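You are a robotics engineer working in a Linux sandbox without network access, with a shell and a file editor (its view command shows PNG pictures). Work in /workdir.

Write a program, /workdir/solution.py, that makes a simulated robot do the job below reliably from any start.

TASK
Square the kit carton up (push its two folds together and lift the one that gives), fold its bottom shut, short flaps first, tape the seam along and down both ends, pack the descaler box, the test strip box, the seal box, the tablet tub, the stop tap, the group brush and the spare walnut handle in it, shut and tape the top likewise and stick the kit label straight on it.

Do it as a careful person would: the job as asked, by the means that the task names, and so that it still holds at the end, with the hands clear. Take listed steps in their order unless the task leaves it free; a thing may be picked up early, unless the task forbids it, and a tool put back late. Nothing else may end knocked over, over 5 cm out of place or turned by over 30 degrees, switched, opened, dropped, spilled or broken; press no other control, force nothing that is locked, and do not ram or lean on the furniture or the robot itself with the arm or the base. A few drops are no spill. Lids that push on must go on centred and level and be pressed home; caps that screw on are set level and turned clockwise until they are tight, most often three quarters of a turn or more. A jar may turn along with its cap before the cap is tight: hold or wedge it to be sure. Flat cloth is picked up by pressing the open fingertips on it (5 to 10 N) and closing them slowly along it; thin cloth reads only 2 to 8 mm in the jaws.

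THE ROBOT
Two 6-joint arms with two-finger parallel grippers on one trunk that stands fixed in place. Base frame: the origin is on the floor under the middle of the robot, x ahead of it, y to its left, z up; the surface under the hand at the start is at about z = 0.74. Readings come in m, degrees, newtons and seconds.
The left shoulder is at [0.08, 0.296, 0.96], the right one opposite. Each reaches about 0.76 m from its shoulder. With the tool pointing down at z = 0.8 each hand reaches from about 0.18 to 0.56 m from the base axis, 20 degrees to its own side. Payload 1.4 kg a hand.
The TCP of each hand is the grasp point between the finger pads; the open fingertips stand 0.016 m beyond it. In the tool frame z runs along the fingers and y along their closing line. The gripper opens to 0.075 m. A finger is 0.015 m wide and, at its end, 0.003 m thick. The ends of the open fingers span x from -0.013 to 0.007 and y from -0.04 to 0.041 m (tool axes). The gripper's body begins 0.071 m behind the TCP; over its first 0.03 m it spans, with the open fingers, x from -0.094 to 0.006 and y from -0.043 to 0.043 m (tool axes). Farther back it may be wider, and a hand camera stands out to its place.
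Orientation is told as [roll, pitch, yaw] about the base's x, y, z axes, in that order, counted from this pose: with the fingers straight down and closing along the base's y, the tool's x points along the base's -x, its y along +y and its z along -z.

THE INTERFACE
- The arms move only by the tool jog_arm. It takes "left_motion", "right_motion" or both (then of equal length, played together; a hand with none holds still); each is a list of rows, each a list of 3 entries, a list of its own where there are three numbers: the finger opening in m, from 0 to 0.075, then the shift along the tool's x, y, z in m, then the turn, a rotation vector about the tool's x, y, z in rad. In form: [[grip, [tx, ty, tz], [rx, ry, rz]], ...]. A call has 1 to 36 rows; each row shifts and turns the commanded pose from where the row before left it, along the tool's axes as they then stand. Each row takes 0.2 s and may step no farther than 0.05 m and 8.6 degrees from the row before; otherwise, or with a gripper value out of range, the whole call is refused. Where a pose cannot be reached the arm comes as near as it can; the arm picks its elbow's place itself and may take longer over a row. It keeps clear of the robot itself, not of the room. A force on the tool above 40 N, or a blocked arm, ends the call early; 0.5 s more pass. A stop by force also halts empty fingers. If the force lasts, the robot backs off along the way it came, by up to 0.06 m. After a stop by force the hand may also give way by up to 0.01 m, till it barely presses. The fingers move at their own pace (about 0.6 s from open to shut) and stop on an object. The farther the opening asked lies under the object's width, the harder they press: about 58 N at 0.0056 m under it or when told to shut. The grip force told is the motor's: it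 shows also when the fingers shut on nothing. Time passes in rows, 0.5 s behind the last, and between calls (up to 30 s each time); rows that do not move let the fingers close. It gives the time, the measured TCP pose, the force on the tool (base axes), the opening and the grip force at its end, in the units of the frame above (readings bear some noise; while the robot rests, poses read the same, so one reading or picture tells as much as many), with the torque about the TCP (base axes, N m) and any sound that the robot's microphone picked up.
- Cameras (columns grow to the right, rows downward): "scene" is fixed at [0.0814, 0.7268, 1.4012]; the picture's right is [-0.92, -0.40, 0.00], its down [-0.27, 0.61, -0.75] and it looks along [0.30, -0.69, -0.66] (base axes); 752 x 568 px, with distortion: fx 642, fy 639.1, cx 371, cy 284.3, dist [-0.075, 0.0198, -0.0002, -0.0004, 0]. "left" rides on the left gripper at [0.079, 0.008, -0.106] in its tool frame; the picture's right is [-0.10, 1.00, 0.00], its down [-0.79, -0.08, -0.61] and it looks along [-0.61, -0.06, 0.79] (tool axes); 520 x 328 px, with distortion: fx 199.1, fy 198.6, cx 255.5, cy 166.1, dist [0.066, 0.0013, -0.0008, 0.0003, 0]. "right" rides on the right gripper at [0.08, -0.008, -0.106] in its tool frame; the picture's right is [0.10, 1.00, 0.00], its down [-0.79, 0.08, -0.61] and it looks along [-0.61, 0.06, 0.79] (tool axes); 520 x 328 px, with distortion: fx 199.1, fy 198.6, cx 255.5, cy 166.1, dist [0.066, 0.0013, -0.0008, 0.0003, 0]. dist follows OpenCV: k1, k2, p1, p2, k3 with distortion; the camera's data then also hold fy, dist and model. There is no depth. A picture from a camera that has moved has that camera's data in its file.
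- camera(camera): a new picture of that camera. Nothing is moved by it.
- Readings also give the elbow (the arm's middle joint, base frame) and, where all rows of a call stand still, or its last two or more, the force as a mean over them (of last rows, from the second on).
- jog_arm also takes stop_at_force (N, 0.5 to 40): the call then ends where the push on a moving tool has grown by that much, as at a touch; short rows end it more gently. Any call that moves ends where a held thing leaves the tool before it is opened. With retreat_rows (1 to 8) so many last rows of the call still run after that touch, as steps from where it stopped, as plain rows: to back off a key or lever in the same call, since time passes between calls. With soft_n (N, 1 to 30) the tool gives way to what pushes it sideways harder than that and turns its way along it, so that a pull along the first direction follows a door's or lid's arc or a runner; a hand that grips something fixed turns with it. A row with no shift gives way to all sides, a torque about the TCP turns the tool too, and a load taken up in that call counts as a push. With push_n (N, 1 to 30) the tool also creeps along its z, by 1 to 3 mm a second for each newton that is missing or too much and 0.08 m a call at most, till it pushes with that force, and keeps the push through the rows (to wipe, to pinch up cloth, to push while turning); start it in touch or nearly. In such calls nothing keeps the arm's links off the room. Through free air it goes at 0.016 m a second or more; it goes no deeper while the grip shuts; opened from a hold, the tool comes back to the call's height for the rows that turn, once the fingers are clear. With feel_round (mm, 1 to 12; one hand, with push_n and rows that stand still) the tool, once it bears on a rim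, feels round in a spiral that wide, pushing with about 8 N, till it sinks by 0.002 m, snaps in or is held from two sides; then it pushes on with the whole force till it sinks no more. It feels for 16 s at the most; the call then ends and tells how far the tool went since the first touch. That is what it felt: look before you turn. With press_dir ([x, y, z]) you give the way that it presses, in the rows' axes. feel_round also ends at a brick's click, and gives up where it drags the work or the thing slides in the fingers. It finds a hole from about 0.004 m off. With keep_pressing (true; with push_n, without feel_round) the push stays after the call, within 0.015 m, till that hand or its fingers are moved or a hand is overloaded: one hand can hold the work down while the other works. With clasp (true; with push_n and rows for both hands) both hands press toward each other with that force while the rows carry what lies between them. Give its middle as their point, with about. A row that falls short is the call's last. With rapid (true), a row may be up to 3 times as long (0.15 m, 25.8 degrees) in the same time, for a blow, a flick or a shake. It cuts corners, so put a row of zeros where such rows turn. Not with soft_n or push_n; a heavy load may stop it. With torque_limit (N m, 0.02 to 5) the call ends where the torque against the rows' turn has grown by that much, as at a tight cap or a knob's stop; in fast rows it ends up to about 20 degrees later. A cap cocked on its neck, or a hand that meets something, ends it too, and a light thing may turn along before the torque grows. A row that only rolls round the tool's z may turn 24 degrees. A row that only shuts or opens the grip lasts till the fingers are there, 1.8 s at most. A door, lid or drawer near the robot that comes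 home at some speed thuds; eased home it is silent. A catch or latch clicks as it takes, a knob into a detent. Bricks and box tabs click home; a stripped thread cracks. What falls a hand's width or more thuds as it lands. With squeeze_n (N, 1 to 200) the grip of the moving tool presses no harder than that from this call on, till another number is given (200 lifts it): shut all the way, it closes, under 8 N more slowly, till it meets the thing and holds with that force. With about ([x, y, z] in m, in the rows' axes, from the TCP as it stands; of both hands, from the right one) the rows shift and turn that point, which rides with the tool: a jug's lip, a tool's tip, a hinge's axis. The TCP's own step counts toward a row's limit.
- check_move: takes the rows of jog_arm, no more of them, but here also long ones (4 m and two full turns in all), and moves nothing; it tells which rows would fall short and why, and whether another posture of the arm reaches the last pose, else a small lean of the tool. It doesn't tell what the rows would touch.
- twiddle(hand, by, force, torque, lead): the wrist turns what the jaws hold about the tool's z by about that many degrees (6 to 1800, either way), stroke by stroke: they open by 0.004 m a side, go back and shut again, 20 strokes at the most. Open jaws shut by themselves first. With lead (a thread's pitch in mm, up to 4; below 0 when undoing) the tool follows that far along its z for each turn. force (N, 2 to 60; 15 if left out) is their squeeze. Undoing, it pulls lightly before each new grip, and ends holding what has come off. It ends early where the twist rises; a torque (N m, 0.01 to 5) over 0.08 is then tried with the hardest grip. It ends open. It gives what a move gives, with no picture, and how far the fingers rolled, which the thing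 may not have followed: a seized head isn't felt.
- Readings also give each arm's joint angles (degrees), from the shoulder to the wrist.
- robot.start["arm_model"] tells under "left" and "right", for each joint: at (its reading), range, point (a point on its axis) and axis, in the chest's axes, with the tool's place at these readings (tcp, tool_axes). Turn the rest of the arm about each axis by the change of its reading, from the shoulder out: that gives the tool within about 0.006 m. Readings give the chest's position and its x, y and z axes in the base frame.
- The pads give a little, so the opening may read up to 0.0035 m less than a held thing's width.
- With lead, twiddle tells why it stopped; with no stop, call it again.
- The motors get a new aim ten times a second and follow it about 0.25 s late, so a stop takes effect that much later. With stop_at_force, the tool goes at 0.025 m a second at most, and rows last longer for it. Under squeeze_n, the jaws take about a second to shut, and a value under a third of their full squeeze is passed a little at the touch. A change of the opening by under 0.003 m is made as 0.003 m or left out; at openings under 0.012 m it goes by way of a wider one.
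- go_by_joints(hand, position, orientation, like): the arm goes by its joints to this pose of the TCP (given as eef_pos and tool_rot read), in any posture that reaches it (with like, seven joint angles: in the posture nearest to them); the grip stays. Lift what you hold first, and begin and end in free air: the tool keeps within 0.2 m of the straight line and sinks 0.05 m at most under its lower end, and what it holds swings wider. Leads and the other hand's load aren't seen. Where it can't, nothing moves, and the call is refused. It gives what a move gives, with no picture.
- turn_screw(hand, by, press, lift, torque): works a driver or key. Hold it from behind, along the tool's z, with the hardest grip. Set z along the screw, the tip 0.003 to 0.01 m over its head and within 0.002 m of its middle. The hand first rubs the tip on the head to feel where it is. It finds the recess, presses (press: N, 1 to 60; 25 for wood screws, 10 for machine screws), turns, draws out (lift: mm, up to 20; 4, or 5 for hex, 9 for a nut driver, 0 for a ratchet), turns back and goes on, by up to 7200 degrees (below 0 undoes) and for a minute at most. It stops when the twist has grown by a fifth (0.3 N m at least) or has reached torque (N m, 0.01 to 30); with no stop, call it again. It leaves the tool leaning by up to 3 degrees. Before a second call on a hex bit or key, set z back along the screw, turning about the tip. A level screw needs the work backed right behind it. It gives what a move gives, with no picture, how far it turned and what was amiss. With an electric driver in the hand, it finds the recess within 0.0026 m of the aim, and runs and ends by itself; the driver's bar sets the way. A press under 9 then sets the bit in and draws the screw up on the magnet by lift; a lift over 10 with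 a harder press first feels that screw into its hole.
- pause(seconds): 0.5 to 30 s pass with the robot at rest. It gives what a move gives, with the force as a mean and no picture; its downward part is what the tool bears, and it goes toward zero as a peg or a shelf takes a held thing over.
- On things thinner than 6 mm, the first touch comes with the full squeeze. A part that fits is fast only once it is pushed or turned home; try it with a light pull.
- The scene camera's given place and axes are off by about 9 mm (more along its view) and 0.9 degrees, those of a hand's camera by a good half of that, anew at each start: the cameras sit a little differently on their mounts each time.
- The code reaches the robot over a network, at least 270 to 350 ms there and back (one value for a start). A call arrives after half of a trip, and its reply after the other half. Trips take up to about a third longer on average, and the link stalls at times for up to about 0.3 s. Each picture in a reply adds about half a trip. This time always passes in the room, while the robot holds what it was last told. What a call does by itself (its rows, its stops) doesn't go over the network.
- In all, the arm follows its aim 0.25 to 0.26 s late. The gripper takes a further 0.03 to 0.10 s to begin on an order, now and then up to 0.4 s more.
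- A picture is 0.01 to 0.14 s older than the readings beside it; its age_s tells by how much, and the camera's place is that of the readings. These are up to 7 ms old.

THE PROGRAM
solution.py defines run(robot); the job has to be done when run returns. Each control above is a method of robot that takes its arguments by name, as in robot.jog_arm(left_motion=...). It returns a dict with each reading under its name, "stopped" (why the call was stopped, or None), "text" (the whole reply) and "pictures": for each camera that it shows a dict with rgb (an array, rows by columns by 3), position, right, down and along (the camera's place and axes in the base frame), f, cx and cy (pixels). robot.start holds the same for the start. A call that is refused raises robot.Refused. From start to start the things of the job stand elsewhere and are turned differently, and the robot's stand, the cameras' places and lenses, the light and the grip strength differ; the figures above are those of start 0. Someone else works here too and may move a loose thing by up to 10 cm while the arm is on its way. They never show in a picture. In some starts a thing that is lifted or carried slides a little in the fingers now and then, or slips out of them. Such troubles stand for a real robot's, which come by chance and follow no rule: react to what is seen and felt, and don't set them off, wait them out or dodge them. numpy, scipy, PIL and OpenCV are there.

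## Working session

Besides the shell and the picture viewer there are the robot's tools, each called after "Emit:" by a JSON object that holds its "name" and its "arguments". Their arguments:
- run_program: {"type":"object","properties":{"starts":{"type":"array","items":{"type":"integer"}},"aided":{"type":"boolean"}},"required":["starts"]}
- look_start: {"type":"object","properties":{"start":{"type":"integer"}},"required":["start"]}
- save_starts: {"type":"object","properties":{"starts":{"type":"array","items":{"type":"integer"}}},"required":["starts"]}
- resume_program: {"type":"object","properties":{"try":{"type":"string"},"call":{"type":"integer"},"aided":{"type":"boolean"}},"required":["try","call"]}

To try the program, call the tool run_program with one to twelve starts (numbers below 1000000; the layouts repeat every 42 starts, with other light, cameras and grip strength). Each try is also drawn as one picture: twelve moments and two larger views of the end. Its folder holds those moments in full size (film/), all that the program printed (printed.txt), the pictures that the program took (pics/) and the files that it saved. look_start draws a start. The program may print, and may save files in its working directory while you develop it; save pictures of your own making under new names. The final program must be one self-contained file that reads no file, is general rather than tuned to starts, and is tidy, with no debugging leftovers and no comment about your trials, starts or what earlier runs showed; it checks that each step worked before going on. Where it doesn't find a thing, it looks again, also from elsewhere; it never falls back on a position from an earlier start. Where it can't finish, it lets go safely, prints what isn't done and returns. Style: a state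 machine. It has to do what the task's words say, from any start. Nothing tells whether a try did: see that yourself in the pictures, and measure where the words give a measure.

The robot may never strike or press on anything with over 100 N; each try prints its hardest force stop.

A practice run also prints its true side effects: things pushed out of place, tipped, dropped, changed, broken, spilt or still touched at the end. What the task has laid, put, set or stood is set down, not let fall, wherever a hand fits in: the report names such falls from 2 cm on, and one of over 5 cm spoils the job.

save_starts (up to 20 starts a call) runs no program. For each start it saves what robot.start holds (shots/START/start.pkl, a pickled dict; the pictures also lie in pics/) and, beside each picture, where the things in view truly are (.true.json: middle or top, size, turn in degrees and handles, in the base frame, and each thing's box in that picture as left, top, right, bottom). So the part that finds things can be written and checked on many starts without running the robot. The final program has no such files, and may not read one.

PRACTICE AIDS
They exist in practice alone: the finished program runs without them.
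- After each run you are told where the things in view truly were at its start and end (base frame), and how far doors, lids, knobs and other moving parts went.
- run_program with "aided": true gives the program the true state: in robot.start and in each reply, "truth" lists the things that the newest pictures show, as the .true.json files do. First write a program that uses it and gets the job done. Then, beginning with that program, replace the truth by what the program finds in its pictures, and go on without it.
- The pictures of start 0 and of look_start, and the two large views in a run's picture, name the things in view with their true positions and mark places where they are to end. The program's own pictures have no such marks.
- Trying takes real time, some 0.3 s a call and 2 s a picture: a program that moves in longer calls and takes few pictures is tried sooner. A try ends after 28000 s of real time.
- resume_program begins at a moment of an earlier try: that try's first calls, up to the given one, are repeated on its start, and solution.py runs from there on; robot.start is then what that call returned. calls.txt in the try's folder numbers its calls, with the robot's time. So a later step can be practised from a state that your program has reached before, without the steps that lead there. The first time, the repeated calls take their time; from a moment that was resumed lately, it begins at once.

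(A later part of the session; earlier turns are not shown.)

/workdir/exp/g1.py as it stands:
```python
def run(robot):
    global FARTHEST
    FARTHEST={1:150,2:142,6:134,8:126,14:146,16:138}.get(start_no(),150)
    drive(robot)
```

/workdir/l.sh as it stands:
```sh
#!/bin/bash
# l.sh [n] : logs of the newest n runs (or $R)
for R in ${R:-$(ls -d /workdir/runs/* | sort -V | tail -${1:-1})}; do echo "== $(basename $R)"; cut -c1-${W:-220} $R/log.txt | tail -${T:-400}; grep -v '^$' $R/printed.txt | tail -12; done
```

Emit:
{"name": "run_program", "arguments": {"starts": [1,2,6,8,14,16], "aided": true}}

```text
start 1: the program ran to its end; ended at 298 s after 177 calls; force stops 0; side effects: none; picture: runs/070_start1/film.png
truly, at the start (base frame, m): kit carton middle [0.437, 0.005, 0.742], turned -101.0 degrees; descaler box middle [0.672, 0.218, 0.757], turned 56.0 degrees; kit carton inside top [0.393, 0.014, 0.828], turned -101.0 degrees; test strip box middle [0.429, 0.417, 0.751], turned -29.0 degrees; seal box middle [0.416, 0.24, 0.753], turned 95.0 degrees; tablet tub middle [0.505, 0.302, 0.759], turned -94.0 degrees; stop tap middle [0.309, 0.422, 0.758], turned 80.0 degrees; group brush middle [0.533, 0.194, 0.755], turned -160.0 degrees; spare walnut handle middle [0.643, -0.068, 0.754], turned -158.0 degrees; kit label middle [0.681, -0.22, 0.815], turned -67.0 degrees; kit carton back bottom flap middle [0.312, -0.143, 0.752], turned to 0.0 degrees (shut 90.0, open 0.0); kit carton back wall middle [0.404, -0.161, 0.752], turned to 178.0 degrees (shut 90.0, open 0.0); kit carton front bottom flap middle [0.345, 0.023, 0.742], turned to 0.0 degrees (shut 90.0, open 0.0); kit carton left bottom flap middle [0.355, 0.057, 0.749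], turned to 0.0 degrees (shut 90.0, open 0.0); kit carton left wall middle [0.444, 0.04, 0.749], turned to 2.0 degrees (shut 90.0, open 0.0); kit carton back top flap middle [0.496, -0.18, 0.752], turned to 0.0 degrees (shut 90.0, open 0.0)
truly, at the end (base frame, m): kit carton middle [0.437, 0.005, 0.742], turned -101.0 degrees; descaler box middle [0.671, 0.216, 0.757], turned 49.0 degrees; kit carton inside top [0.393, 0.014, 0.828], turned -101.0 degrees; test strip box middle [0.26, 0.484, 0.751], turned 90.0 degrees; seal box middle [0.333, 0.455, 0.753], turned -179.0 degrees; tablet tub middle [0.348, 0.545, 0.76], turned 86.0 degrees; stop tap middle [0.275, 0.56, 0.758], turned -180.0 degrees; group brush middle [0.533, 0.194, 0.755], turned -160.0 degrees; spare walnut handle middle [0.643, -0.068, 0.754], turned -158.0 degrees; kit label middle [0.681, -0.22, 0.815], turned -67.0 degrees; blue tape gun middle [0.516, -0.472, 0.769], turned 39.0 degrees; leaflet middle [0.849, 0.145, 0.873], turned -89.0 degrees; kit carton left top flap middle [0.532, 0.022, 0.749], turned to 0.0 degrees (shut 90.0, open 0.0); kit carton front top flap middle [0.529, -0.013, 0.742], turned to 0.0 degrees (shut 90.0, open 0.0); kit carton left wall middle [0.444, 0.04, 0.749], turned to 2.0 degrees (shut 90.0, open 0.0); kit carton right top flap middle [0.485, -0.213, 0.745], turned to -0.0 degrees (shut 90.0, open 0.0)
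truly, parts that move: kit carton back bottom flap turns from 90 (shut) to 0 (open) degrees: 0 at the start, 0 to 0 on the way, 0 at the end; kit carton back wall turns from 90 (shut) to 0 (open) degrees: 178 at the start, 178 to 178 on the way, 178 at the end; kit carton front bottom flap turns from 90 (shut) to 0 (open) degrees: 0 at the start, 0 to 0 on the way, 0 at the end; kit carton left bottom flap turns from 90 (shut) to 0 (open) degrees: 0 at the start, 0 to 0 on the way, 0 at the end; kit carton left wall turns from 90 (shut) to 0 (open) degrees: 2 at the start, 2 to 2 on the way, 2 at the end; kit carton back top flap turns from 90 (shut) to 0 (open) degrees: 0 at the start, 0 to 0 on the way, 0 at the end; kit carton left top flap turns from 90 (shut) to 0 (open) degrees: 0 at the start, 0 to 0 on the way, 0 at the end; kit carton front top flap turns from 90 (shut) to 0 (open) degrees: 0 at the start, 0 to 0 on the way, 0 at the end

start 2: the program ran to its end; ended at 458 s after 260 calls; force stops 0; side effects: none; picture: runs/070_start2/film.png
truly, at the start (base frame, m): kit carton middle [0.34, -0.031, 0.742], turned -90.0 degrees; descaler box middle [0.311, 0.195, 0.757], turned 155.0 degrees; kit carton inside top [0.295, -0.031, 0.828], turned -90.0 degrees; test strip box middle [0.421, 0.201, 0.751], turned 107.0 degrees; seal box middle [0.432, 0.316, 0.753], turned 41.0 degrees; tablet tub middle [0.289, 0.373, 0.759], turned 86.0 degrees; stop tap middle [0.501, 0.217, 0.758], turned -58.0 degrees; group brush middle [0.625, 0.282, 0.755], turned 149.0 degrees; spare walnut handle middle [0.651, 0.053, 0.754], turned 77.0 degrees; kit label middle [0.664, -0.272, 0.815], turned -71.0 degrees; kit carton back wall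 middle [0.341, -0.201, 0.752], turned to 178.0 degrees (shut 90.0, open 0.0); kit carton back bottom flap middle [0.247, -0.202, 0.752], turned to 0.0 degrees (shut 90.0, open 0.0); kit carton left wall middle [0.34, 0.004, 0.749], turned to 2.0 degrees (shut 90.0, open 0.0); kit carton front bottom flap middle [0.246, -0.032, 0.742], turned to 0.0 degrees (shut 90.0, open 0.0); kit carton back top flap middle [0.435, -0.2, 0.752], turned to 0.0 degrees (shut 90.0, open 0.0); kit carton left bottom flap middle [0.25, 0.003, 0.749], turned to 0.0 degrees (shut 90.0, open 0.0)
truly, at the end (base frame, m): kit carton middle [0.462, 0.183, 0.742], turned -100.0 degrees; descaler box middle [0.514, 0.47, 0.757], turned -120.0 degrees; kit carton inside top [0.418, 0.191, 0.828], turned -100.0 degrees; test strip box middle [0.443, 0.472, 0.751], turned -120.0 degrees; seal box middle [0.37, 0.505, 0.753], turned 0.0 degrees; tablet tub middle [0.278, 0.499, 0.76], turned -96.0 degrees; stop tap middle [0.26, 0.428, 0.758], turned 90.0 degrees; group brush middle [0.625, 0.282, 0.755], turned 149.0 degrees; spare walnut handle middle [0.252, 0.303, 0.754], turned -90.0 degrees; kit label middle [0.664, -0.272, 0.815], turned -71.0 degrees; kit carton left bottom flap middle [0.38, 0.236, 0.764], turned to 0.5 degrees (shut 90.0, open 0.0); kit carton back bottom flap middle [0.34, 0.037, 0.784], turned to -0.3 degrees (shut 90.0, open 0.0); kit carton front bottom flap middle [0.37, 0.2, 0.742], turned to 0.2 degrees (shut 90.0, open 0.0); kit carton left wall middle [0.469, 0.22, 0.765], turned to 13.0 degrees (shut 90.0, open 0.0); kit carton back wall middle [0.432, 0.02, 0.784], turned to 167.0 degrees (shut 90.0, open 0.0); kit carton right bottom flap middle [0.337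, -0.001, 0.762], turned to 1.0 degrees (shut 90.0, open 0.0)
truly, parts that move: kit carton back wall turns from 90 (shut) to 0 (open) degrees: 178 at the start, 141.9 to 178 on the way, 167 at the end; kit carton back bottom flap turns from 90 (shut) to 0 (open) degrees: 0 at the start, -0.3 to 0 on the way, -0.3 at the end; kit carton left wall turns from 90 (shut) to 0 (open) degrees: 2 at the start, 2 to 38.1 on the way, 13 at the end; kit carton front bottom flap turns from 90 (shut) to 0 (open) degrees: 0 at the start, 0 to 1.1 on the way, 0.2 at the end; kit carton back top flap turns from 90 (shut) to 0 (open) degrees: 0 at the start, 0 to 0.2 on the way, 0.2 at the end; kit carton left bottom flap turns from 90 (shut) to 0 (open) degrees: 0 at the start, 0 to 0.5 on the way, 0.5 at the end; kit carton left top flap turns from 90 (shut) to 0 (open) degrees: 0 at the start, 0 to 0.5 on the way, 0.5 at the end; kit carton front top flap turns from 90 (shut) to 0 (open) degrees: 0 at the start, 0 to 0 on the way, 0 at the end

start 6: the program ran to its end; ended at 218 s after 138 calls; force stops 0; side effects: none; picture: runs/070_start6/film.png
truly, at the start (base frame, m): kit carton middle [0.465, 0.025, 0.742], turned -90.0 degrees; descaler box middle [0.628, 0.293, 0.757], turned -19.0 degrees; kit carton inside top [0.42, 0.025, 0.828], turned -90.0 degrees; test strip box middle [0.329, 0.345, 0.751], turned -60.0 degrees; seal box middle [0.475, 0.264, 0.753], turned 76.0 degrees; tablet tub middle [0.507, 0.365, 0.759], turned 149.0 degrees; stop tap middle [0.431, 0.173, 0.758], turned -6.0 degrees; group brush middle [0.683, 0.19, 0.755], turned 168.0 degrees; spare walnut handle middle [0.71, -0.046, 0.754], turned -17.0 degrees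; kit label middle [0.695, -0.2, 0.815], turned -90.0 degrees; blue tape gun middle [0.493, -0.396, 0.769], turned 2.0 degrees; kit carton right bottom flap middle [0.375, -0.18, 0.745], turned to -0.0 degrees (shut 90.0, open 0.0); kit carton back bottom flap middle [0.371, -0.145, 0.752], turned to 0.0 degrees (shut 90.0, open 0.0); kit carton right wall middle [0.465, -0.18, 0.745], turned to 2.0 degrees (shut 90.0, open 0.0); kit carton back wall middle [0.465, -0.145, 0.752], turned to 178.0 degrees (shut 90.0, open 0.0)
truly, at the end (base frame, m): descaler box middle [0.628, 0.293, 0.757], turned -19.0 degrees; test strip box middle [0.329, 0.345, 0.751], turned -60.0 degrees; seal box middle [0.475, 0.264, 0.753], turned 76.0 degrees; tablet tub middle [0.507, 0.365, 0.759], turned 149.0 degrees; stop tap middle [0.431, 0.173, 0.758], turned -6.0 degrees; group brush middle [0.683, 0.19, 0.755], turned 168.0 degrees; spare walnut handle middle [0.71, -0.046, 0.754], turned -17.0 degrees; kit label middle [0.695, -0.2, 0.815], turned -90.0 degrees; kit carton left top flap middle [0.555, 0.06, 0.749], turned to 0.0 degrees (shut 90.0, open 0.0); kit carton left wall middle [0.465, 0.06, 0.749], turned to 2.0 degrees (shut 90.0, open 0.0); kit carton front top flap middle [0.559, 0.025, 0.742], turned to 0.0 degrees (shut 90.0, open 0.0); kit carton left bottom flap middle [0.375, 0.06, 0.749], turned to 0.0 degrees (shut 90.0, open 0.0); kit carton front bottom flap middle [0.371, 0.025, 0.742], turned to 0.0 degrees (shut 90.0, open 0.0); leaflet middle [0.879, 0.11, 0.873], turned -90.0 degrees; kit carton back top flap middle [0.559, -0.145, 0.752], turned to 0.0 degrees (shut 90.0, open 0.0); kit carton back wall middle [0.465, -0.145, 0.752], turned to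 178.0 degrees (shut 90.0, open 0.0)
truly, parts that move: kit carton right bottom flap turns from 90 (shut) to 0 (open) degrees: -0 at the start, -0 to -0 on the way, -0 at the end; kit carton back bottom flap turns from 90 (shut) to 0 (open) degrees: 0 at the start, 0 to 0 on the way, 0 at the end; kit carton right wall turns from 90 (shut) to 0 (open) degrees: 2 at the start, 2 to 2 on the way, 2 at the end; kit carton back wall turns from 90 (shut) to 0 (open) degrees: 178 at the start, 178 to 178 on the way, 178 at the end; kit carton left bottom flap turns from 90 (shut) to 0 (open) degrees: 0 at the start, 0 to 0 on the way, 0 at the end; kit carton front bottom flap turns from 90 (shut) to 0 (open) degrees: 0 at the start, 0 to 0 on the way, 0 at the end; kit carton left wall turns from 90 (shut) to 0 (open) degrees: 2 at the start, 2 to 2 on the way, 2 at the end; kit carton left top flap turns from 90 (shut) to 0 (open) degrees: 0 at the start, 0 to 0 on the way, 0 at the end

start 8: the program ran to its end; ended at 262 s after 154 calls; force stops 0; side effects: none; picture: runs/070_start8/film.png
truly, at the start (base frame, m): kit carton middle [0.315, -0.025, 0.742], turned -90.0 degrees; descaler box middle [0.42, 0.331, 0.757], turned 96.0 degrees; kit carton inside top [0.27, -0.025, 0.828], turned -90.0 degrees; test strip box middle [0.301, 0.371, 0.751], turned -146.0 degrees; seal box middle [0.517, 0.226, 0.753], turned 14.0 degrees; tablet tub middle [0.382, 0.206, 0.759], turned 27.0 degrees; stop tap middle [0.282, 0.157, 0.758], turned -71.0 degrees; group brush middle [0.527, 0.124, 0.755], turned 45.0 degrees; spare walnut handle middle [0.519, -0.081, 0.754], turned 25.0 degrees; kit label middle [0.545, -0.25, 0.815], turned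 -90.0 degrees; kit carton front bottom flap middle [0.221, -0.025, 0.742], turned to 0.0 degrees (shut 90.0, open 0.0); kit carton left bottom flap middle [0.225, 0.01, 0.749], turned to 0.0 degrees (shut 90.0, open 0.0); kit carton left wall middle [0.315, 0.01, 0.749], turned to 2.0 degrees (shut 90.0, open 0.0); kit carton back bottom flap middle [0.221, -0.195, 0.752], turned to 0.0 degrees (shut 90.0, open 0.0); kit carton back wall middle [0.315, -0.195, 0.752], turned to 178.0 degrees (shut 90.0, open 0.0); kit carton left top flap middle [0.405, 0.01, 0.749], turned to 0.0 degrees (shut 90.0, open 0.0)
truly, at the end (base frame, m): kit carton middle [0.315, -0.025, 0.742], turned -90.0 degrees; descaler box middle [0.323, 0.5, 0.757], turned 180.0 degrees; kit carton inside top [0.27, -0.025, 0.828], turned -90.0 degrees; test strip box middle [0.207, 0.497, 0.751], turned -1.0 degrees; seal box middle [0.523, 0.196, 0.753], turned 11.0 degrees; tablet tub middle [0.382, 0.206, 0.759], turned 27.0 degrees; stop tap middle [0.282, 0.157, 0.758], turned -71.0 degrees; group brush middle [0.527, 0.124, 0.755], turned 45.0 degrees; spare walnut handle middle [0.519, -0.081, 0.754], turned 25.0 degrees; kit label middle [0.545, -0.25, 0.815], turned -90.0 degrees; blue tape gun middle [0.298, -0.576, 0.769], turned 40.0 degrees; kit carton left top flap middle [0.405, 0.01, 0.749], turned to 0.0 degrees (shut 90.0, open 0.0); leaflet middle [0.729, 0.06, 0.873], turned -90.0 degrees; kit carton front top flap middle [0.409, -0.025, 0.742], turned to 0.0 degrees (shut 90.0, open 0.0); kit carton left wall middle [0.315, 0.01, 0.749], turned to 2.0 degrees (shut 90.0, open 0.0); kit carton left bottom flap middle [0.225, 0.01, 0.749], turned to 0.0 degrees (shut 90.0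, open 0.0)
truly, parts that move: kit carton front bottom flap turns from 90 (shut) to 0 (open) degrees: 0 at the start, 0 to 0 on the way, 0 at the end; kit carton left bottom flap turns from 90 (shut) to 0 (open) degrees: 0 at the start, 0 to 0 on the way, 0 at the end; kit carton left wall turns from 90 (shut) to 0 (open) degrees: 2 at the start, 2 to 2 on the way, 2 at the end; kit carton back bottom flap turns from 90 (shut) to 0 (open) degrees: 0 at the start, 0 to 0 on the way, 0 at the end; kit carton back wall turns from 90 (shut) to 0 (open) degrees: 178 at the start, 178 to 178 on the way, 178 at the end; kit carton left top flap turns from 90 (shut) to 0 (open) degrees: 0 at the start, 0 to 0 on the way, 0 at the end; kit carton back top flap turns from 90 (shut) to 0 (open) degrees: 0 at the start, 0 to 0 on the way, 0 at the end; kit carton front top flap turns from 90 (shut) to 0 (open) degrees: 0 at the start, 0 to 0 on the way, 0 at the end

start 14: the program ran to its end; ended at 564 s after 299 calls; force stops 1, the hardest at 40 N; side effects: none; picture: runs/070_start14/film.png
truly, at the start (base frame, m): kit carton middle [0.415, -0.025, 0.742], turned -90.0 degrees; descaler box middle [0.626, 0.173, 0.757], turned 66.0 degrees; kit carton inside top [0.37, -0.025, 0.828], turned -90.0 degrees; test strip box middle [0.344, 0.323, 0.751], turned -66.0 degrees; seal box middle [0.538, 0.19, 0.753], turned -97.0 degrees; tablet tub middle [0.43, 0.33, 0.759], turned 130.0 degrees; stop tap middle [0.59, 0.268, 0.758], turned 49.0 degrees; group brush middle [0.644, 0.07, 0.755], turned -170.0 degrees; spare walnut handle middle [0.637, -0.099, 0.754], turned 162.0 degrees; kit label middle [0.645, -0.25, 0.815], turned -90.0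 degrees; kit carton back bottom flap middle [0.321, -0.195, 0.752], turned to 0.0 degrees (shut 90.0, open 0.0); kit carton front bottom flap middle [0.321, -0.025, 0.742], turned to 0.0 degrees (shut 90.0, open 0.0); kit carton left bottom flap middle [0.325, 0.01, 0.749], turned to 0.0 degrees (shut 90.0, open 0.0); kit carton right bottom flap middle [0.325, -0.23, 0.745], turned to -0.0 degrees (shut 90.0, open 0.0); kit carton back wall middle [0.415, -0.195, 0.752], turned to 178.0 degrees (shut 90.0, open 0.0); kit carton left wall middle [0.415, 0.01, 0.749], turned to 2.0 degrees (shut 90.0, open 0.0)
truly, at the end (base frame, m): descaler box middle [0.582, 0.407, 0.757], turned -89.0 degrees; kit carton inside top [0.46, 0.231, 0.828], turned -107.0 degrees; test strip box middle [0.364, 0.499, 0.751], turned -180.0 degrees; seal box middle [0.455, 0.486, 0.753], turned 1.0 degrees; tablet tub middle [0.275, 0.483, 0.76], turned -50.0 degrees; stop tap middle [0.611, 0.338, 0.758], turned 52.0 degrees; group brush middle [0.331, 0.419, 0.755], turned 177.0 degrees; spare walnut handle middle [0.259, 0.319, 0.754], turned -90.0 degrees; kit label middle [0.645, -0.25, 0.815], turned -90.0 degrees; kit carton right wall middle [0.442, 0.021, 0.745], turned to 2.0 degrees (shut 90.0, open 0.0); kit carton left wall middle [0.513, 0.251, 0.749], turned to 2.0 degrees (shut 90.0, open 0.0); kit carton back wall middle [0.452, 0.055, 0.752], turned to 178.0 degrees (shut 90.0, open 0.0); kit carton right bottom flap middle [0.356, 0.048, 0.745], turned to 0.3 degrees (shut 90.0, open 0.0); kit carton back bottom flap middle [0.363, 0.083, 0.752], turned to -0.0 degrees (shut 90.0, open 0.0); kit carton left bottom flap middle [0.427, 0.278, 0.749], turned to -0.2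 degrees (shut 90.0, open 0.0); kit carton left top flap middle [0.599, 0.224, 0.748], turned to 0.4 degrees (shut 90.0, open 0.0)
truly, parts that move: kit carton back bottom flap turns from 90 (shut) to 0 (open) degrees: 0 at the start, 0 to 0.6 on the way, -0 at the end; kit carton front bottom flap turns from 90 (shut) to 0 (open) degrees: 0 at the start, 0 to 1.2 on the way, 0.3 at the end; kit carton left bottom flap turns from 90 (shut) to 0 (open) degrees: 0 at the start, -0.9 to 0.3 on the way, -0.2 at the end; kit carton right bottom flap turns from 90 (shut) to 0 (open) degrees: -0 at the start, -0 to 0.3 on the way, 0.3 at the end; kit carton back wall turns from 90 (shut) to 0 (open) degrees: 178 at the start, 178 to 178 on the way, 178 at the end; kit carton left wall turns from 90 (shut) to 0 (open) degrees: 2 at the start, 2 to 2 on the way, 2 at the end; kit carton right wall turns from 90 (shut) to 0 (open) degrees: 2 at the start, 2 to 2 on the way, 2 at the end; kit carton right top flap turns from 90 (shut) to 0 (open) degrees: -0 at the start, -0 to -0 on the way, -0 at the end

start 16: the program ran to its end; ended at 342 s after 210 calls; force stops 0; side effects: none; picture: runs/070_start16/film.png
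truly, at the start (base frame, m): kit carton middle [0.32, -0.033, 0.742], turned -81.0 degrees; descaler box middle [0.196, 0.182, 0.757], turned -59.0 degrees; kit carton inside top [0.276, -0.04, 0.828], turned -81.0 degrees; test strip box middle [0.4, 0.315, 0.751], turned -125.0 degrees; seal box middle [0.437, 0.196, 0.753], turned 153.0 degrees; tablet tub middle [0.522, 0.134, 0.759], turned -180.0 degrees; stop tap middle [0.305, 0.17, 0.758], turned 11.0 degrees; group brush middle [0.286, 0.337, 0.755], turned 151.0 degrees; spare walnut handle middle [0.532, -0.053, 0.754], turned -130.0 degrees; kit label middle [0.531, -0.234, 0.815], turned -91.0 degrees; kit carton left bottom flap middle [0.226, -0.013, 0.749], turned to 0.0 degrees (shut 90.0, open 0.0); kit carton front bottom flap middle [0.228, -0.048, 0.742], turned to 0.0 degrees (shut 90.0, open 0.0); kit carton left wall middle [0.315, 0.002, 0.749], turned to 2.0 degrees (shut 90.0, open 0.0); kit carton left top flap middle [0.403, 0.016, 0.749], turned to 0.0 degrees (shut 90.0, open 0.0); kit carton back bottom flap middle [0.255, -0.216, 0.752], turned to 0.0 degrees (shut 90.0, open 0.0); kit carton back wall middle [0.348, -0.201, 0.752], turned to 178.0 degrees (shut 90.0, open 0.0)
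truly, at the end (base frame, m): descaler box middle [0.193, 0.19, 0.757], turned -59.0 degrees; kit carton inside top [0.276, -0.04, 0.828], turned -81.0 degrees; test strip box middle [0.217, 0.419, 0.751], turned 120.0 degrees; seal box middle [0.306, 0.439, 0.753], turned 180.0 degrees; tablet tub middle [0.218, 0.257, 0.76], turned 0.0 degrees; stop tap middle [0.35, 0.498, 0.758], turned -1.0 degrees; group brush middle [0.236, 0.498, 0.755], turned 180.0 degrees; spare walnut handle middle [0.528, -0.048, 0.754], turned -134.0 degrees; kit label middle [0.531, -0.234, 0.815], turned -91.0 degrees; blue tape gun middle [0.323, -0.567, 0.769], turned 39.0 degrees; kit carton front top flap middle [0.413, -0.018, 0.742], turned to 0.0 degrees (shut 90.0, open 0.0); kit carton left top flap middle [0.403, 0.016, 0.749], turned to 0.0 degrees (shut 90.0, open 0.0); kit carton back top flap middle [0.44, -0.185, 0.752], turned to 0.0 degrees (shut 90.0, open 0.0); label feeder middle [0.557, -0.234, 0.777], turned -91.0 degrees; kit carton right top flap middle [0.442, -0.221, 0.745], turned to -0.0 degrees (shut 90.0, open 0.0); kit carton left wall middle [0.315, 0.002, 0.749], turned to 2.0 degrees (shut 90.0, open 0.0)
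truly, parts that move: kit carton left bottom flap turns from 90 (shut) to 0 (open) degrees: 0 at the start, 0 to 0 on the way, 0 at the end; kit carton front bottom flap turns from 90 (shut) to 0 (open) degrees: 0 at the start, 0 to 0 on the way, 0 at the end; kit carton left wall turns from 90 (shut) to 0 (open) degrees: 2 at the start, 2 to 2 on the way, 2 at the end; kit carton left top flap turns from 90 (shut) to 0 (open) degrees: 0 at the start, 0 to 0 on the way, 0 at the end; kit carton back bottom flap turns from 90 (shut) to 0 (open) degrees: 0 at the start, 0 to 0 on the way, 0 at the end; kit carton back wall turns from 90 (shut) to 0 (open) degrees: 178 at the start, 178 to 178 on the way, 178 at the end; kit carton right bottom flap turns from 90 (shut) to 0 (open) degrees: -0 at the start, -0 to -0 on the way, -0 at the end; kit carton right top flap turns from 90 (shut) to 0 (open) degrees: -0 at the start, -0 to -0 on the way, -0 at the end
```

```bash
cd /workdir; W=170 ./l.sh 6 | grep -v '^  *[\^~]*$' | grep -v '^    ' | grep -v 'File'
```

```text
== 070_start1
== 0 0s survey
edges (array([ 0.23 , -0.705]), array([0.91 , 0.585])) bench [  0.44   0.   -90.  ] [   0.436    0.004 -101.64     2.       0.       0.       0.       0.   ] err [-2 -1  
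== 101 150s clear
104 spot tape gun True q0.75 2,4,2
108 took True r z[ 0.3 -0.  -1. ] tw0 gap22
116 set [ 0.46 -0.54] 6,4,1 
119 spot stop tap True q0.73 0,-0,-0
126 took True l z[ 0.3  0.  -1. ] tw0 gap24
131 set [0.28 0.56] 0,-0,0 
134 spot  strip box True q0.82 -0,-1,0
138 took True l z[ 0.  0. -1.] tw0 gap33
143 set [0.26 0.48] 0,1,0 
146 spot tablet tub True q0.85 -2,0,-0
150 took True l z[ 0.  0. -1.] tw0 gap51
155 set [0.35 0.55] 2,0,-0 
158 spot seal box True q0.87 -1,-2,-0
162 took True l z[ 0.  0. -1.] tw0 gap49
167 set [0.34 0.45] 2,-0,-1 
170 spot scaler box True q0.60 -4,-3,-3
y", line 456, in move
sol.Trouble: the move was stopped: stopped in row 5 (left hand): the held thing left the tool; the commanded pose is now the measured one

== 070_start2
== 0 0s survey
edges (array([ 0.23, -0.75]), array([0.91, 0.54])) bench [  0.44   0.   -96.  ] [  0.334  -0.031 -90.      2.      0.      0.      0.      0.   ] err [-7  0  0] max 7 ['0
== 101 150s clear
104 spot tape gun True q0.65 -5,3,2
108 took True r z[ 0.3 -0.  -1. ] tw0 gap22
113 set [ 0.44 -0.56] -3,-3,2 
116 spot tablet tub True q0.93 -3,-4,-0
123 took True l z[ 0.  0. -1.] tw0 gap51
128 set [0.28 0.5 ] -3,1,-0 
131 spot seal box True q0.84 -4,-1,0
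137 took True l z[ 0.  0. -1.] tw0 gap49
143 set [0.37 0.5 ] -5,-5,0 
146 spot stop tap True q0.73 -3,0,0
151 took True l z[ 0.  0. -1.] tw0 gap24
156 set [0.26 0.43] 0,-3,0 
159 spot  strip box True q1.20 -4,-1,-0
166 took True l z[ 0.  0. -1.] tw0 gap33
172 set [0.44 0.47] -3,-2,0 
175 spot scaler box True q0.75 -2,-2,0
181 took True l z[ 0.  0. -1.] tw0 gap47
186 set [0.52 0.47] 1,0,0 
189 spot nut handle True q0.76 -7,-2,-3
193 took True l z[ 0.  -0.5 -0.9] tw0 gap27
198 set [0.26 0.3 ] 8,2,0 
== 198 338s place_flat
204 SEE q0.94 n2 [  0.331  -0.032 -90.      2.      0.      0.      0.      0.   ] err [-9 -1  0] max 10 th=2 
213 367s slide  th=2 
== 213 367s place_flat
219 SEE q0.87 n2 [  0.43   -0.005 -94.5     2.      0.      0.      0.      0.   ] err [-6  0  0] max 6 th=2 
== 219 374s square
236 406s break_open  th=2 
242 SEE q0.92 n2 [  0.434   0.009 -97.5     1.      0.      0.      0.      0.   ] err [-5 -3 -2] max 7 th=2 
254 449s push_square thud th=13 
260 SEE q0.89 n2 [  0.455   0.183 -98.97   10.94    0.      0.      0.      0.   ] err [-6 -2 -4] max 9 th=13 
Traceback (most recent call last):
sol.Trouble: the carton did not stay square

== 070_start6
== 0 0s survey
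edges (array([ 0.28, -0.7 ]), array([0.96, 0.59])) bench [  0.44   0.   -90.  ] [  0.464   0.026 -89.61    2.      0.      0.      0.      0.   ] err [0 1 0] max 1 ['2,2,
== 101 150s clear
104 spot tape gun False q0.72 2,2,0
117 took False r z[ 0.3 -0.  -1. ] tw0 gap60
!! reach 117 right 25 26 -50.0 [0.789 0.598 0.837] None
120 spot tape gun False q-0.20 402,1012,-14
!! ['left hand out of reach, approached as far as the arm can: row 1 (row 1: the arm would meet the other arm; short by 0.021 m and 2.0 degrees)']
!! ['left hand out of reach, approached as far as the arm can: row 1 (row 1: the arm would meet the other arm; short by 0.047 m and 5.0 degrees)']
!! reach 133 right 0 1 -50.0 [0.787 0.597 0.808] None
!! reach 134 right 0 4 -50.0 [0.786 0.598 0.797] None
!! reach 135 right 0 1 -50.0 [0.781 0.599 0.763] None
!! reach 136 right 0 1 -50.0 [0.781 0.599 0.763] None
!! reach 137 right 0 3 -50.0 [0.784 0.598 0.788] None
!! ['right hand out of reach, approached as far as the arm can: row 3 (row 3: the arm would meet the other arm; short by 0.015 m and 1.0 degrees)']
ry: _run(robot)
sol.Trouble: the tape gun was not gripped

== 070_start8
== 0 0s survey
edges (array([ 0.13, -0.75]), array([0.81, 0.54])) bench [  0.42   0.12 -90.  ] [  0.312  -0.025 -90.36    2.      0.      0.      0.      0.   ] err [-4  0  0] max 4 ['-
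== 101 156s clear
104 spot tape gun True q0.80 2,3,0
110 took True r z[ 0.1 -0.  -1. ] tw0 gap22
115 set [ 0.24 -0.64] 3,9,0 
118 spot  strip box True q0.72 -3,2,0
124 took True l z[ 0.   0.3 -1. ] tw0 gap37
129 set [0.2 0.5] -7,3,1 
132 spot scaler box True q0.58 -2,-0,-0
138 took True l z[ 0.  0. -1.] tw0 gap48
143 set [0.32 0.5 ] -3,0,0 
146 spot seal box True q0.82 -3,1,-0
bot)
sol.Trouble: the seal box was not gripped

== 070_start14
== 0 0s survey
edges (array([ 0.23 , -0.755]), array([0.91 , 0.535])) bench [  0.44  -0.02 -96.  ] [  0.414  -0.027 -90.      2.      0.      0.      0.      0.   ] err [-1 -2  0] max 2
== 101 158s clear
104 spot tape gun True q0.72 6,-1,0
108 took True r z[ 0.3 -0.  -1. ] tw0 gap22
113 set [ 0.44 -0.56] 6,4,0 
116 spot tablet tub True q0.87 0,-2,0
120 took True l z[ 0.  0. -1.] tw0 gap51
125 set [0.28 0.48] 0,2,0 
128 spot  strip box True q0.75 -1,0,0
132 took True l z[ 0.  0. -1.] tw0 gap33
137 set [0.37 0.5 ] 1,1,0 
140 spot seal box True q0.85 -2,-1,0
144 took True l z[ 0.  0. -1.] tw0 gap49
149 set [0.46 0.48] 0,-1,-1 
152 spot scaler box True q0.43 -2,-3,-0
159 took True l z[ 0.5  0.  -0.9] tw-14 gap47
165 set [0.52 0.38] -4,-1,-1 
168 spot roup brush True q1.23 1,0,-1
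173 took True l z[-0.4  0.3 -0.8] tw0 gap18
178 set [0.34 0.43] 4,6,3 
181 spot nut handle False q0.02 -0,-2,-0
197 took False l z[-0.7  0.5 -0.6] tw33 gap70
200 spot nut handle True q0.70 7,-5,-0
200 took False r z[ 0.4  0.3 -0.8] tw0 gap52
203 spot nut handle True q0.95 8,-2,2
207 took True r z[-0.6  0.  -0.8] tw0 gap31
213 set [0.4  0.14] 3,-4,1 
217 spot nut handle True q0.84 -0,0,-0
222 took True l z[ 0.  0. -1.] tw0 gap31
227 set [0.26 0.32] 1,1,0 
== 227 418s place_flat
233 SEE q0.94 n2 [  0.411  -0.027 -90.      2.      0.      0.      0.      0.   ] err [-4 -2  0] max 4 th=2 
239 442s slide  th=2 
== 239 442s place_flat
245 SEE q0.89 n2 [  0.433  -0.037 -96.      2.      0.      0.      0.      0.   ] err [ -5 -12   0] max 13 th=2 
251 462s slide  th=2 
== 251 462s place_flat
257 SEE q0.92 n2 [  0.441  -0.027 -97.5     2.      0.      0.      0.      0.   ] err [-5 -9  0] max 11 th=2 
== 257 470s square
272 500s break_open  th=2 
278 SEE q0.95 n2 [   0.447   -0.013 -100.14     1.       0.       0.       0.       0.   ] err [-4 -2 -2] max 6 th=2 
290 544s push_square thud th=2 
296 SEE q0.96 n2 [   0.451    0.056 -106.86   183.26     0.       0.       0.       0.   ] err [-1  1 -7] max 10 th=2 
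== 296 552s stand_up
!! reach 296 left 16 17 -50.0 [0.494 0.327 0.813] None
!! reach 297 right 17 18 -16.6 [ 0.385 -0.031  0.813] [  23.   61.  144. -105.   52.  133.]
!! reach 298 left 0 3 -50.0 [0.491 0.32  0.789] None
!! reach 298 right 2 3 -24.7 [ 0.392 -0.007  0.742] [  27.   80.  128. -113.   58.  122.]
hand.aim, pose, count=count) for hand, pose in poses.items()}, **options)
sol.Trouble: the move was stopped: stopped in row 3 (right hand): the force on the tool passed its limit at 40 N (the readings are from after the stop); the commanded pos

== 070_start16
== 0 0s survey
edges (array([ 0.145, -0.755]), array([0.825, 0.535])) bench [  0.42   0.14 -90.  ] [  0.316  -0.035 -80.25    2.      0.      0.      0.      0.   ] err [-3 -1  0] max 4
== 101 146s clear
104 spot tape gun True q0.94 -1,2,0
108 took True r z[-0.1  0.  -1. ] tw0 gap22
113 set [ 0.26 -0.64] -2,0,1 
116 spot roup brush True q0.92 -2,-2,-0
116 took False l z[ 0.  0. -1.] tw0 gap35
119 spot roup brush True q1.00 -7,1,1
123 took True l z[ 0.6  0.  -0.8] tw0 gap18
128 set [0.23 0.5 ] -6,2,0 
131 spot  strip box True q1.09 -2,-2,-0
135 took True l z[ 0.  0. -1.] tw0 gap34
140 set [0.22 0.43] -2,6,0 
143 spot seal box True q0.88 -2,0,0
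150 took True l z[ 0.  0. -1.] tw0 gap49
155 set [0.31 0.44] -1,1,0 
158 spot scaler box True q0.67 -3,1,0
!! ["left hand out of reach, approached as far as the arm can: row 1 (row 1: the arm would meet the robot's body; short by 0.016 m and 2.0 degrees)"]
!! ["left hand out of reach, approached as far as the arm can: row 1 (row 1: the arm would meet the robot's body; short by 0.024 m and 2.0 degrees)"]
!! ["left hand out of reach, approached as far as the arm can: row 1 (row 1: the arm would meet the robot's body; short by 0.024 m and 3.0 degrees)"]
!! ["left hand out of reach, approached as far as the arm can: row 1 (row 1: the arm would meet the robot's body; short by 0.025 m and 3.0 degrees)"]
!! ["left hand out of reach, approached as far as the arm can: row 1 (row 1: the arm would meet the robot's body; short by 0.035 m and 2.0 degrees)"]
!! ["left hand out of reach, approached as far as the arm can: row 1 (row 1: the arm would meet the robot's body; short by 0.034 m and 1.0 degrees)"]
165 took True l z[ 0.5  0.  -0.9] tw0 gap14
170 set [0.25 0.34] 52,145,59 
173 spot stop tap True q0.78 -1,0,-0
180 took True l z[ 0.  0. -1.] tw0 gap24
185 set [0.35 0.5 ] 0,2,1 
188 spot tablet tub True q0.90 -3,0,0
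195 took True l z[ 0.1  0.2 -1. ] tw0 gap52
200 set [0.22 0.26] -3,3,0 
203 spot nut handle True q0.65 -1,5,2
y", line 456, in move
sol.Trouble: the move was stopped: stopped in row 5 (left hand): the held thing left the tool; the commanded pose is now the measured one
```

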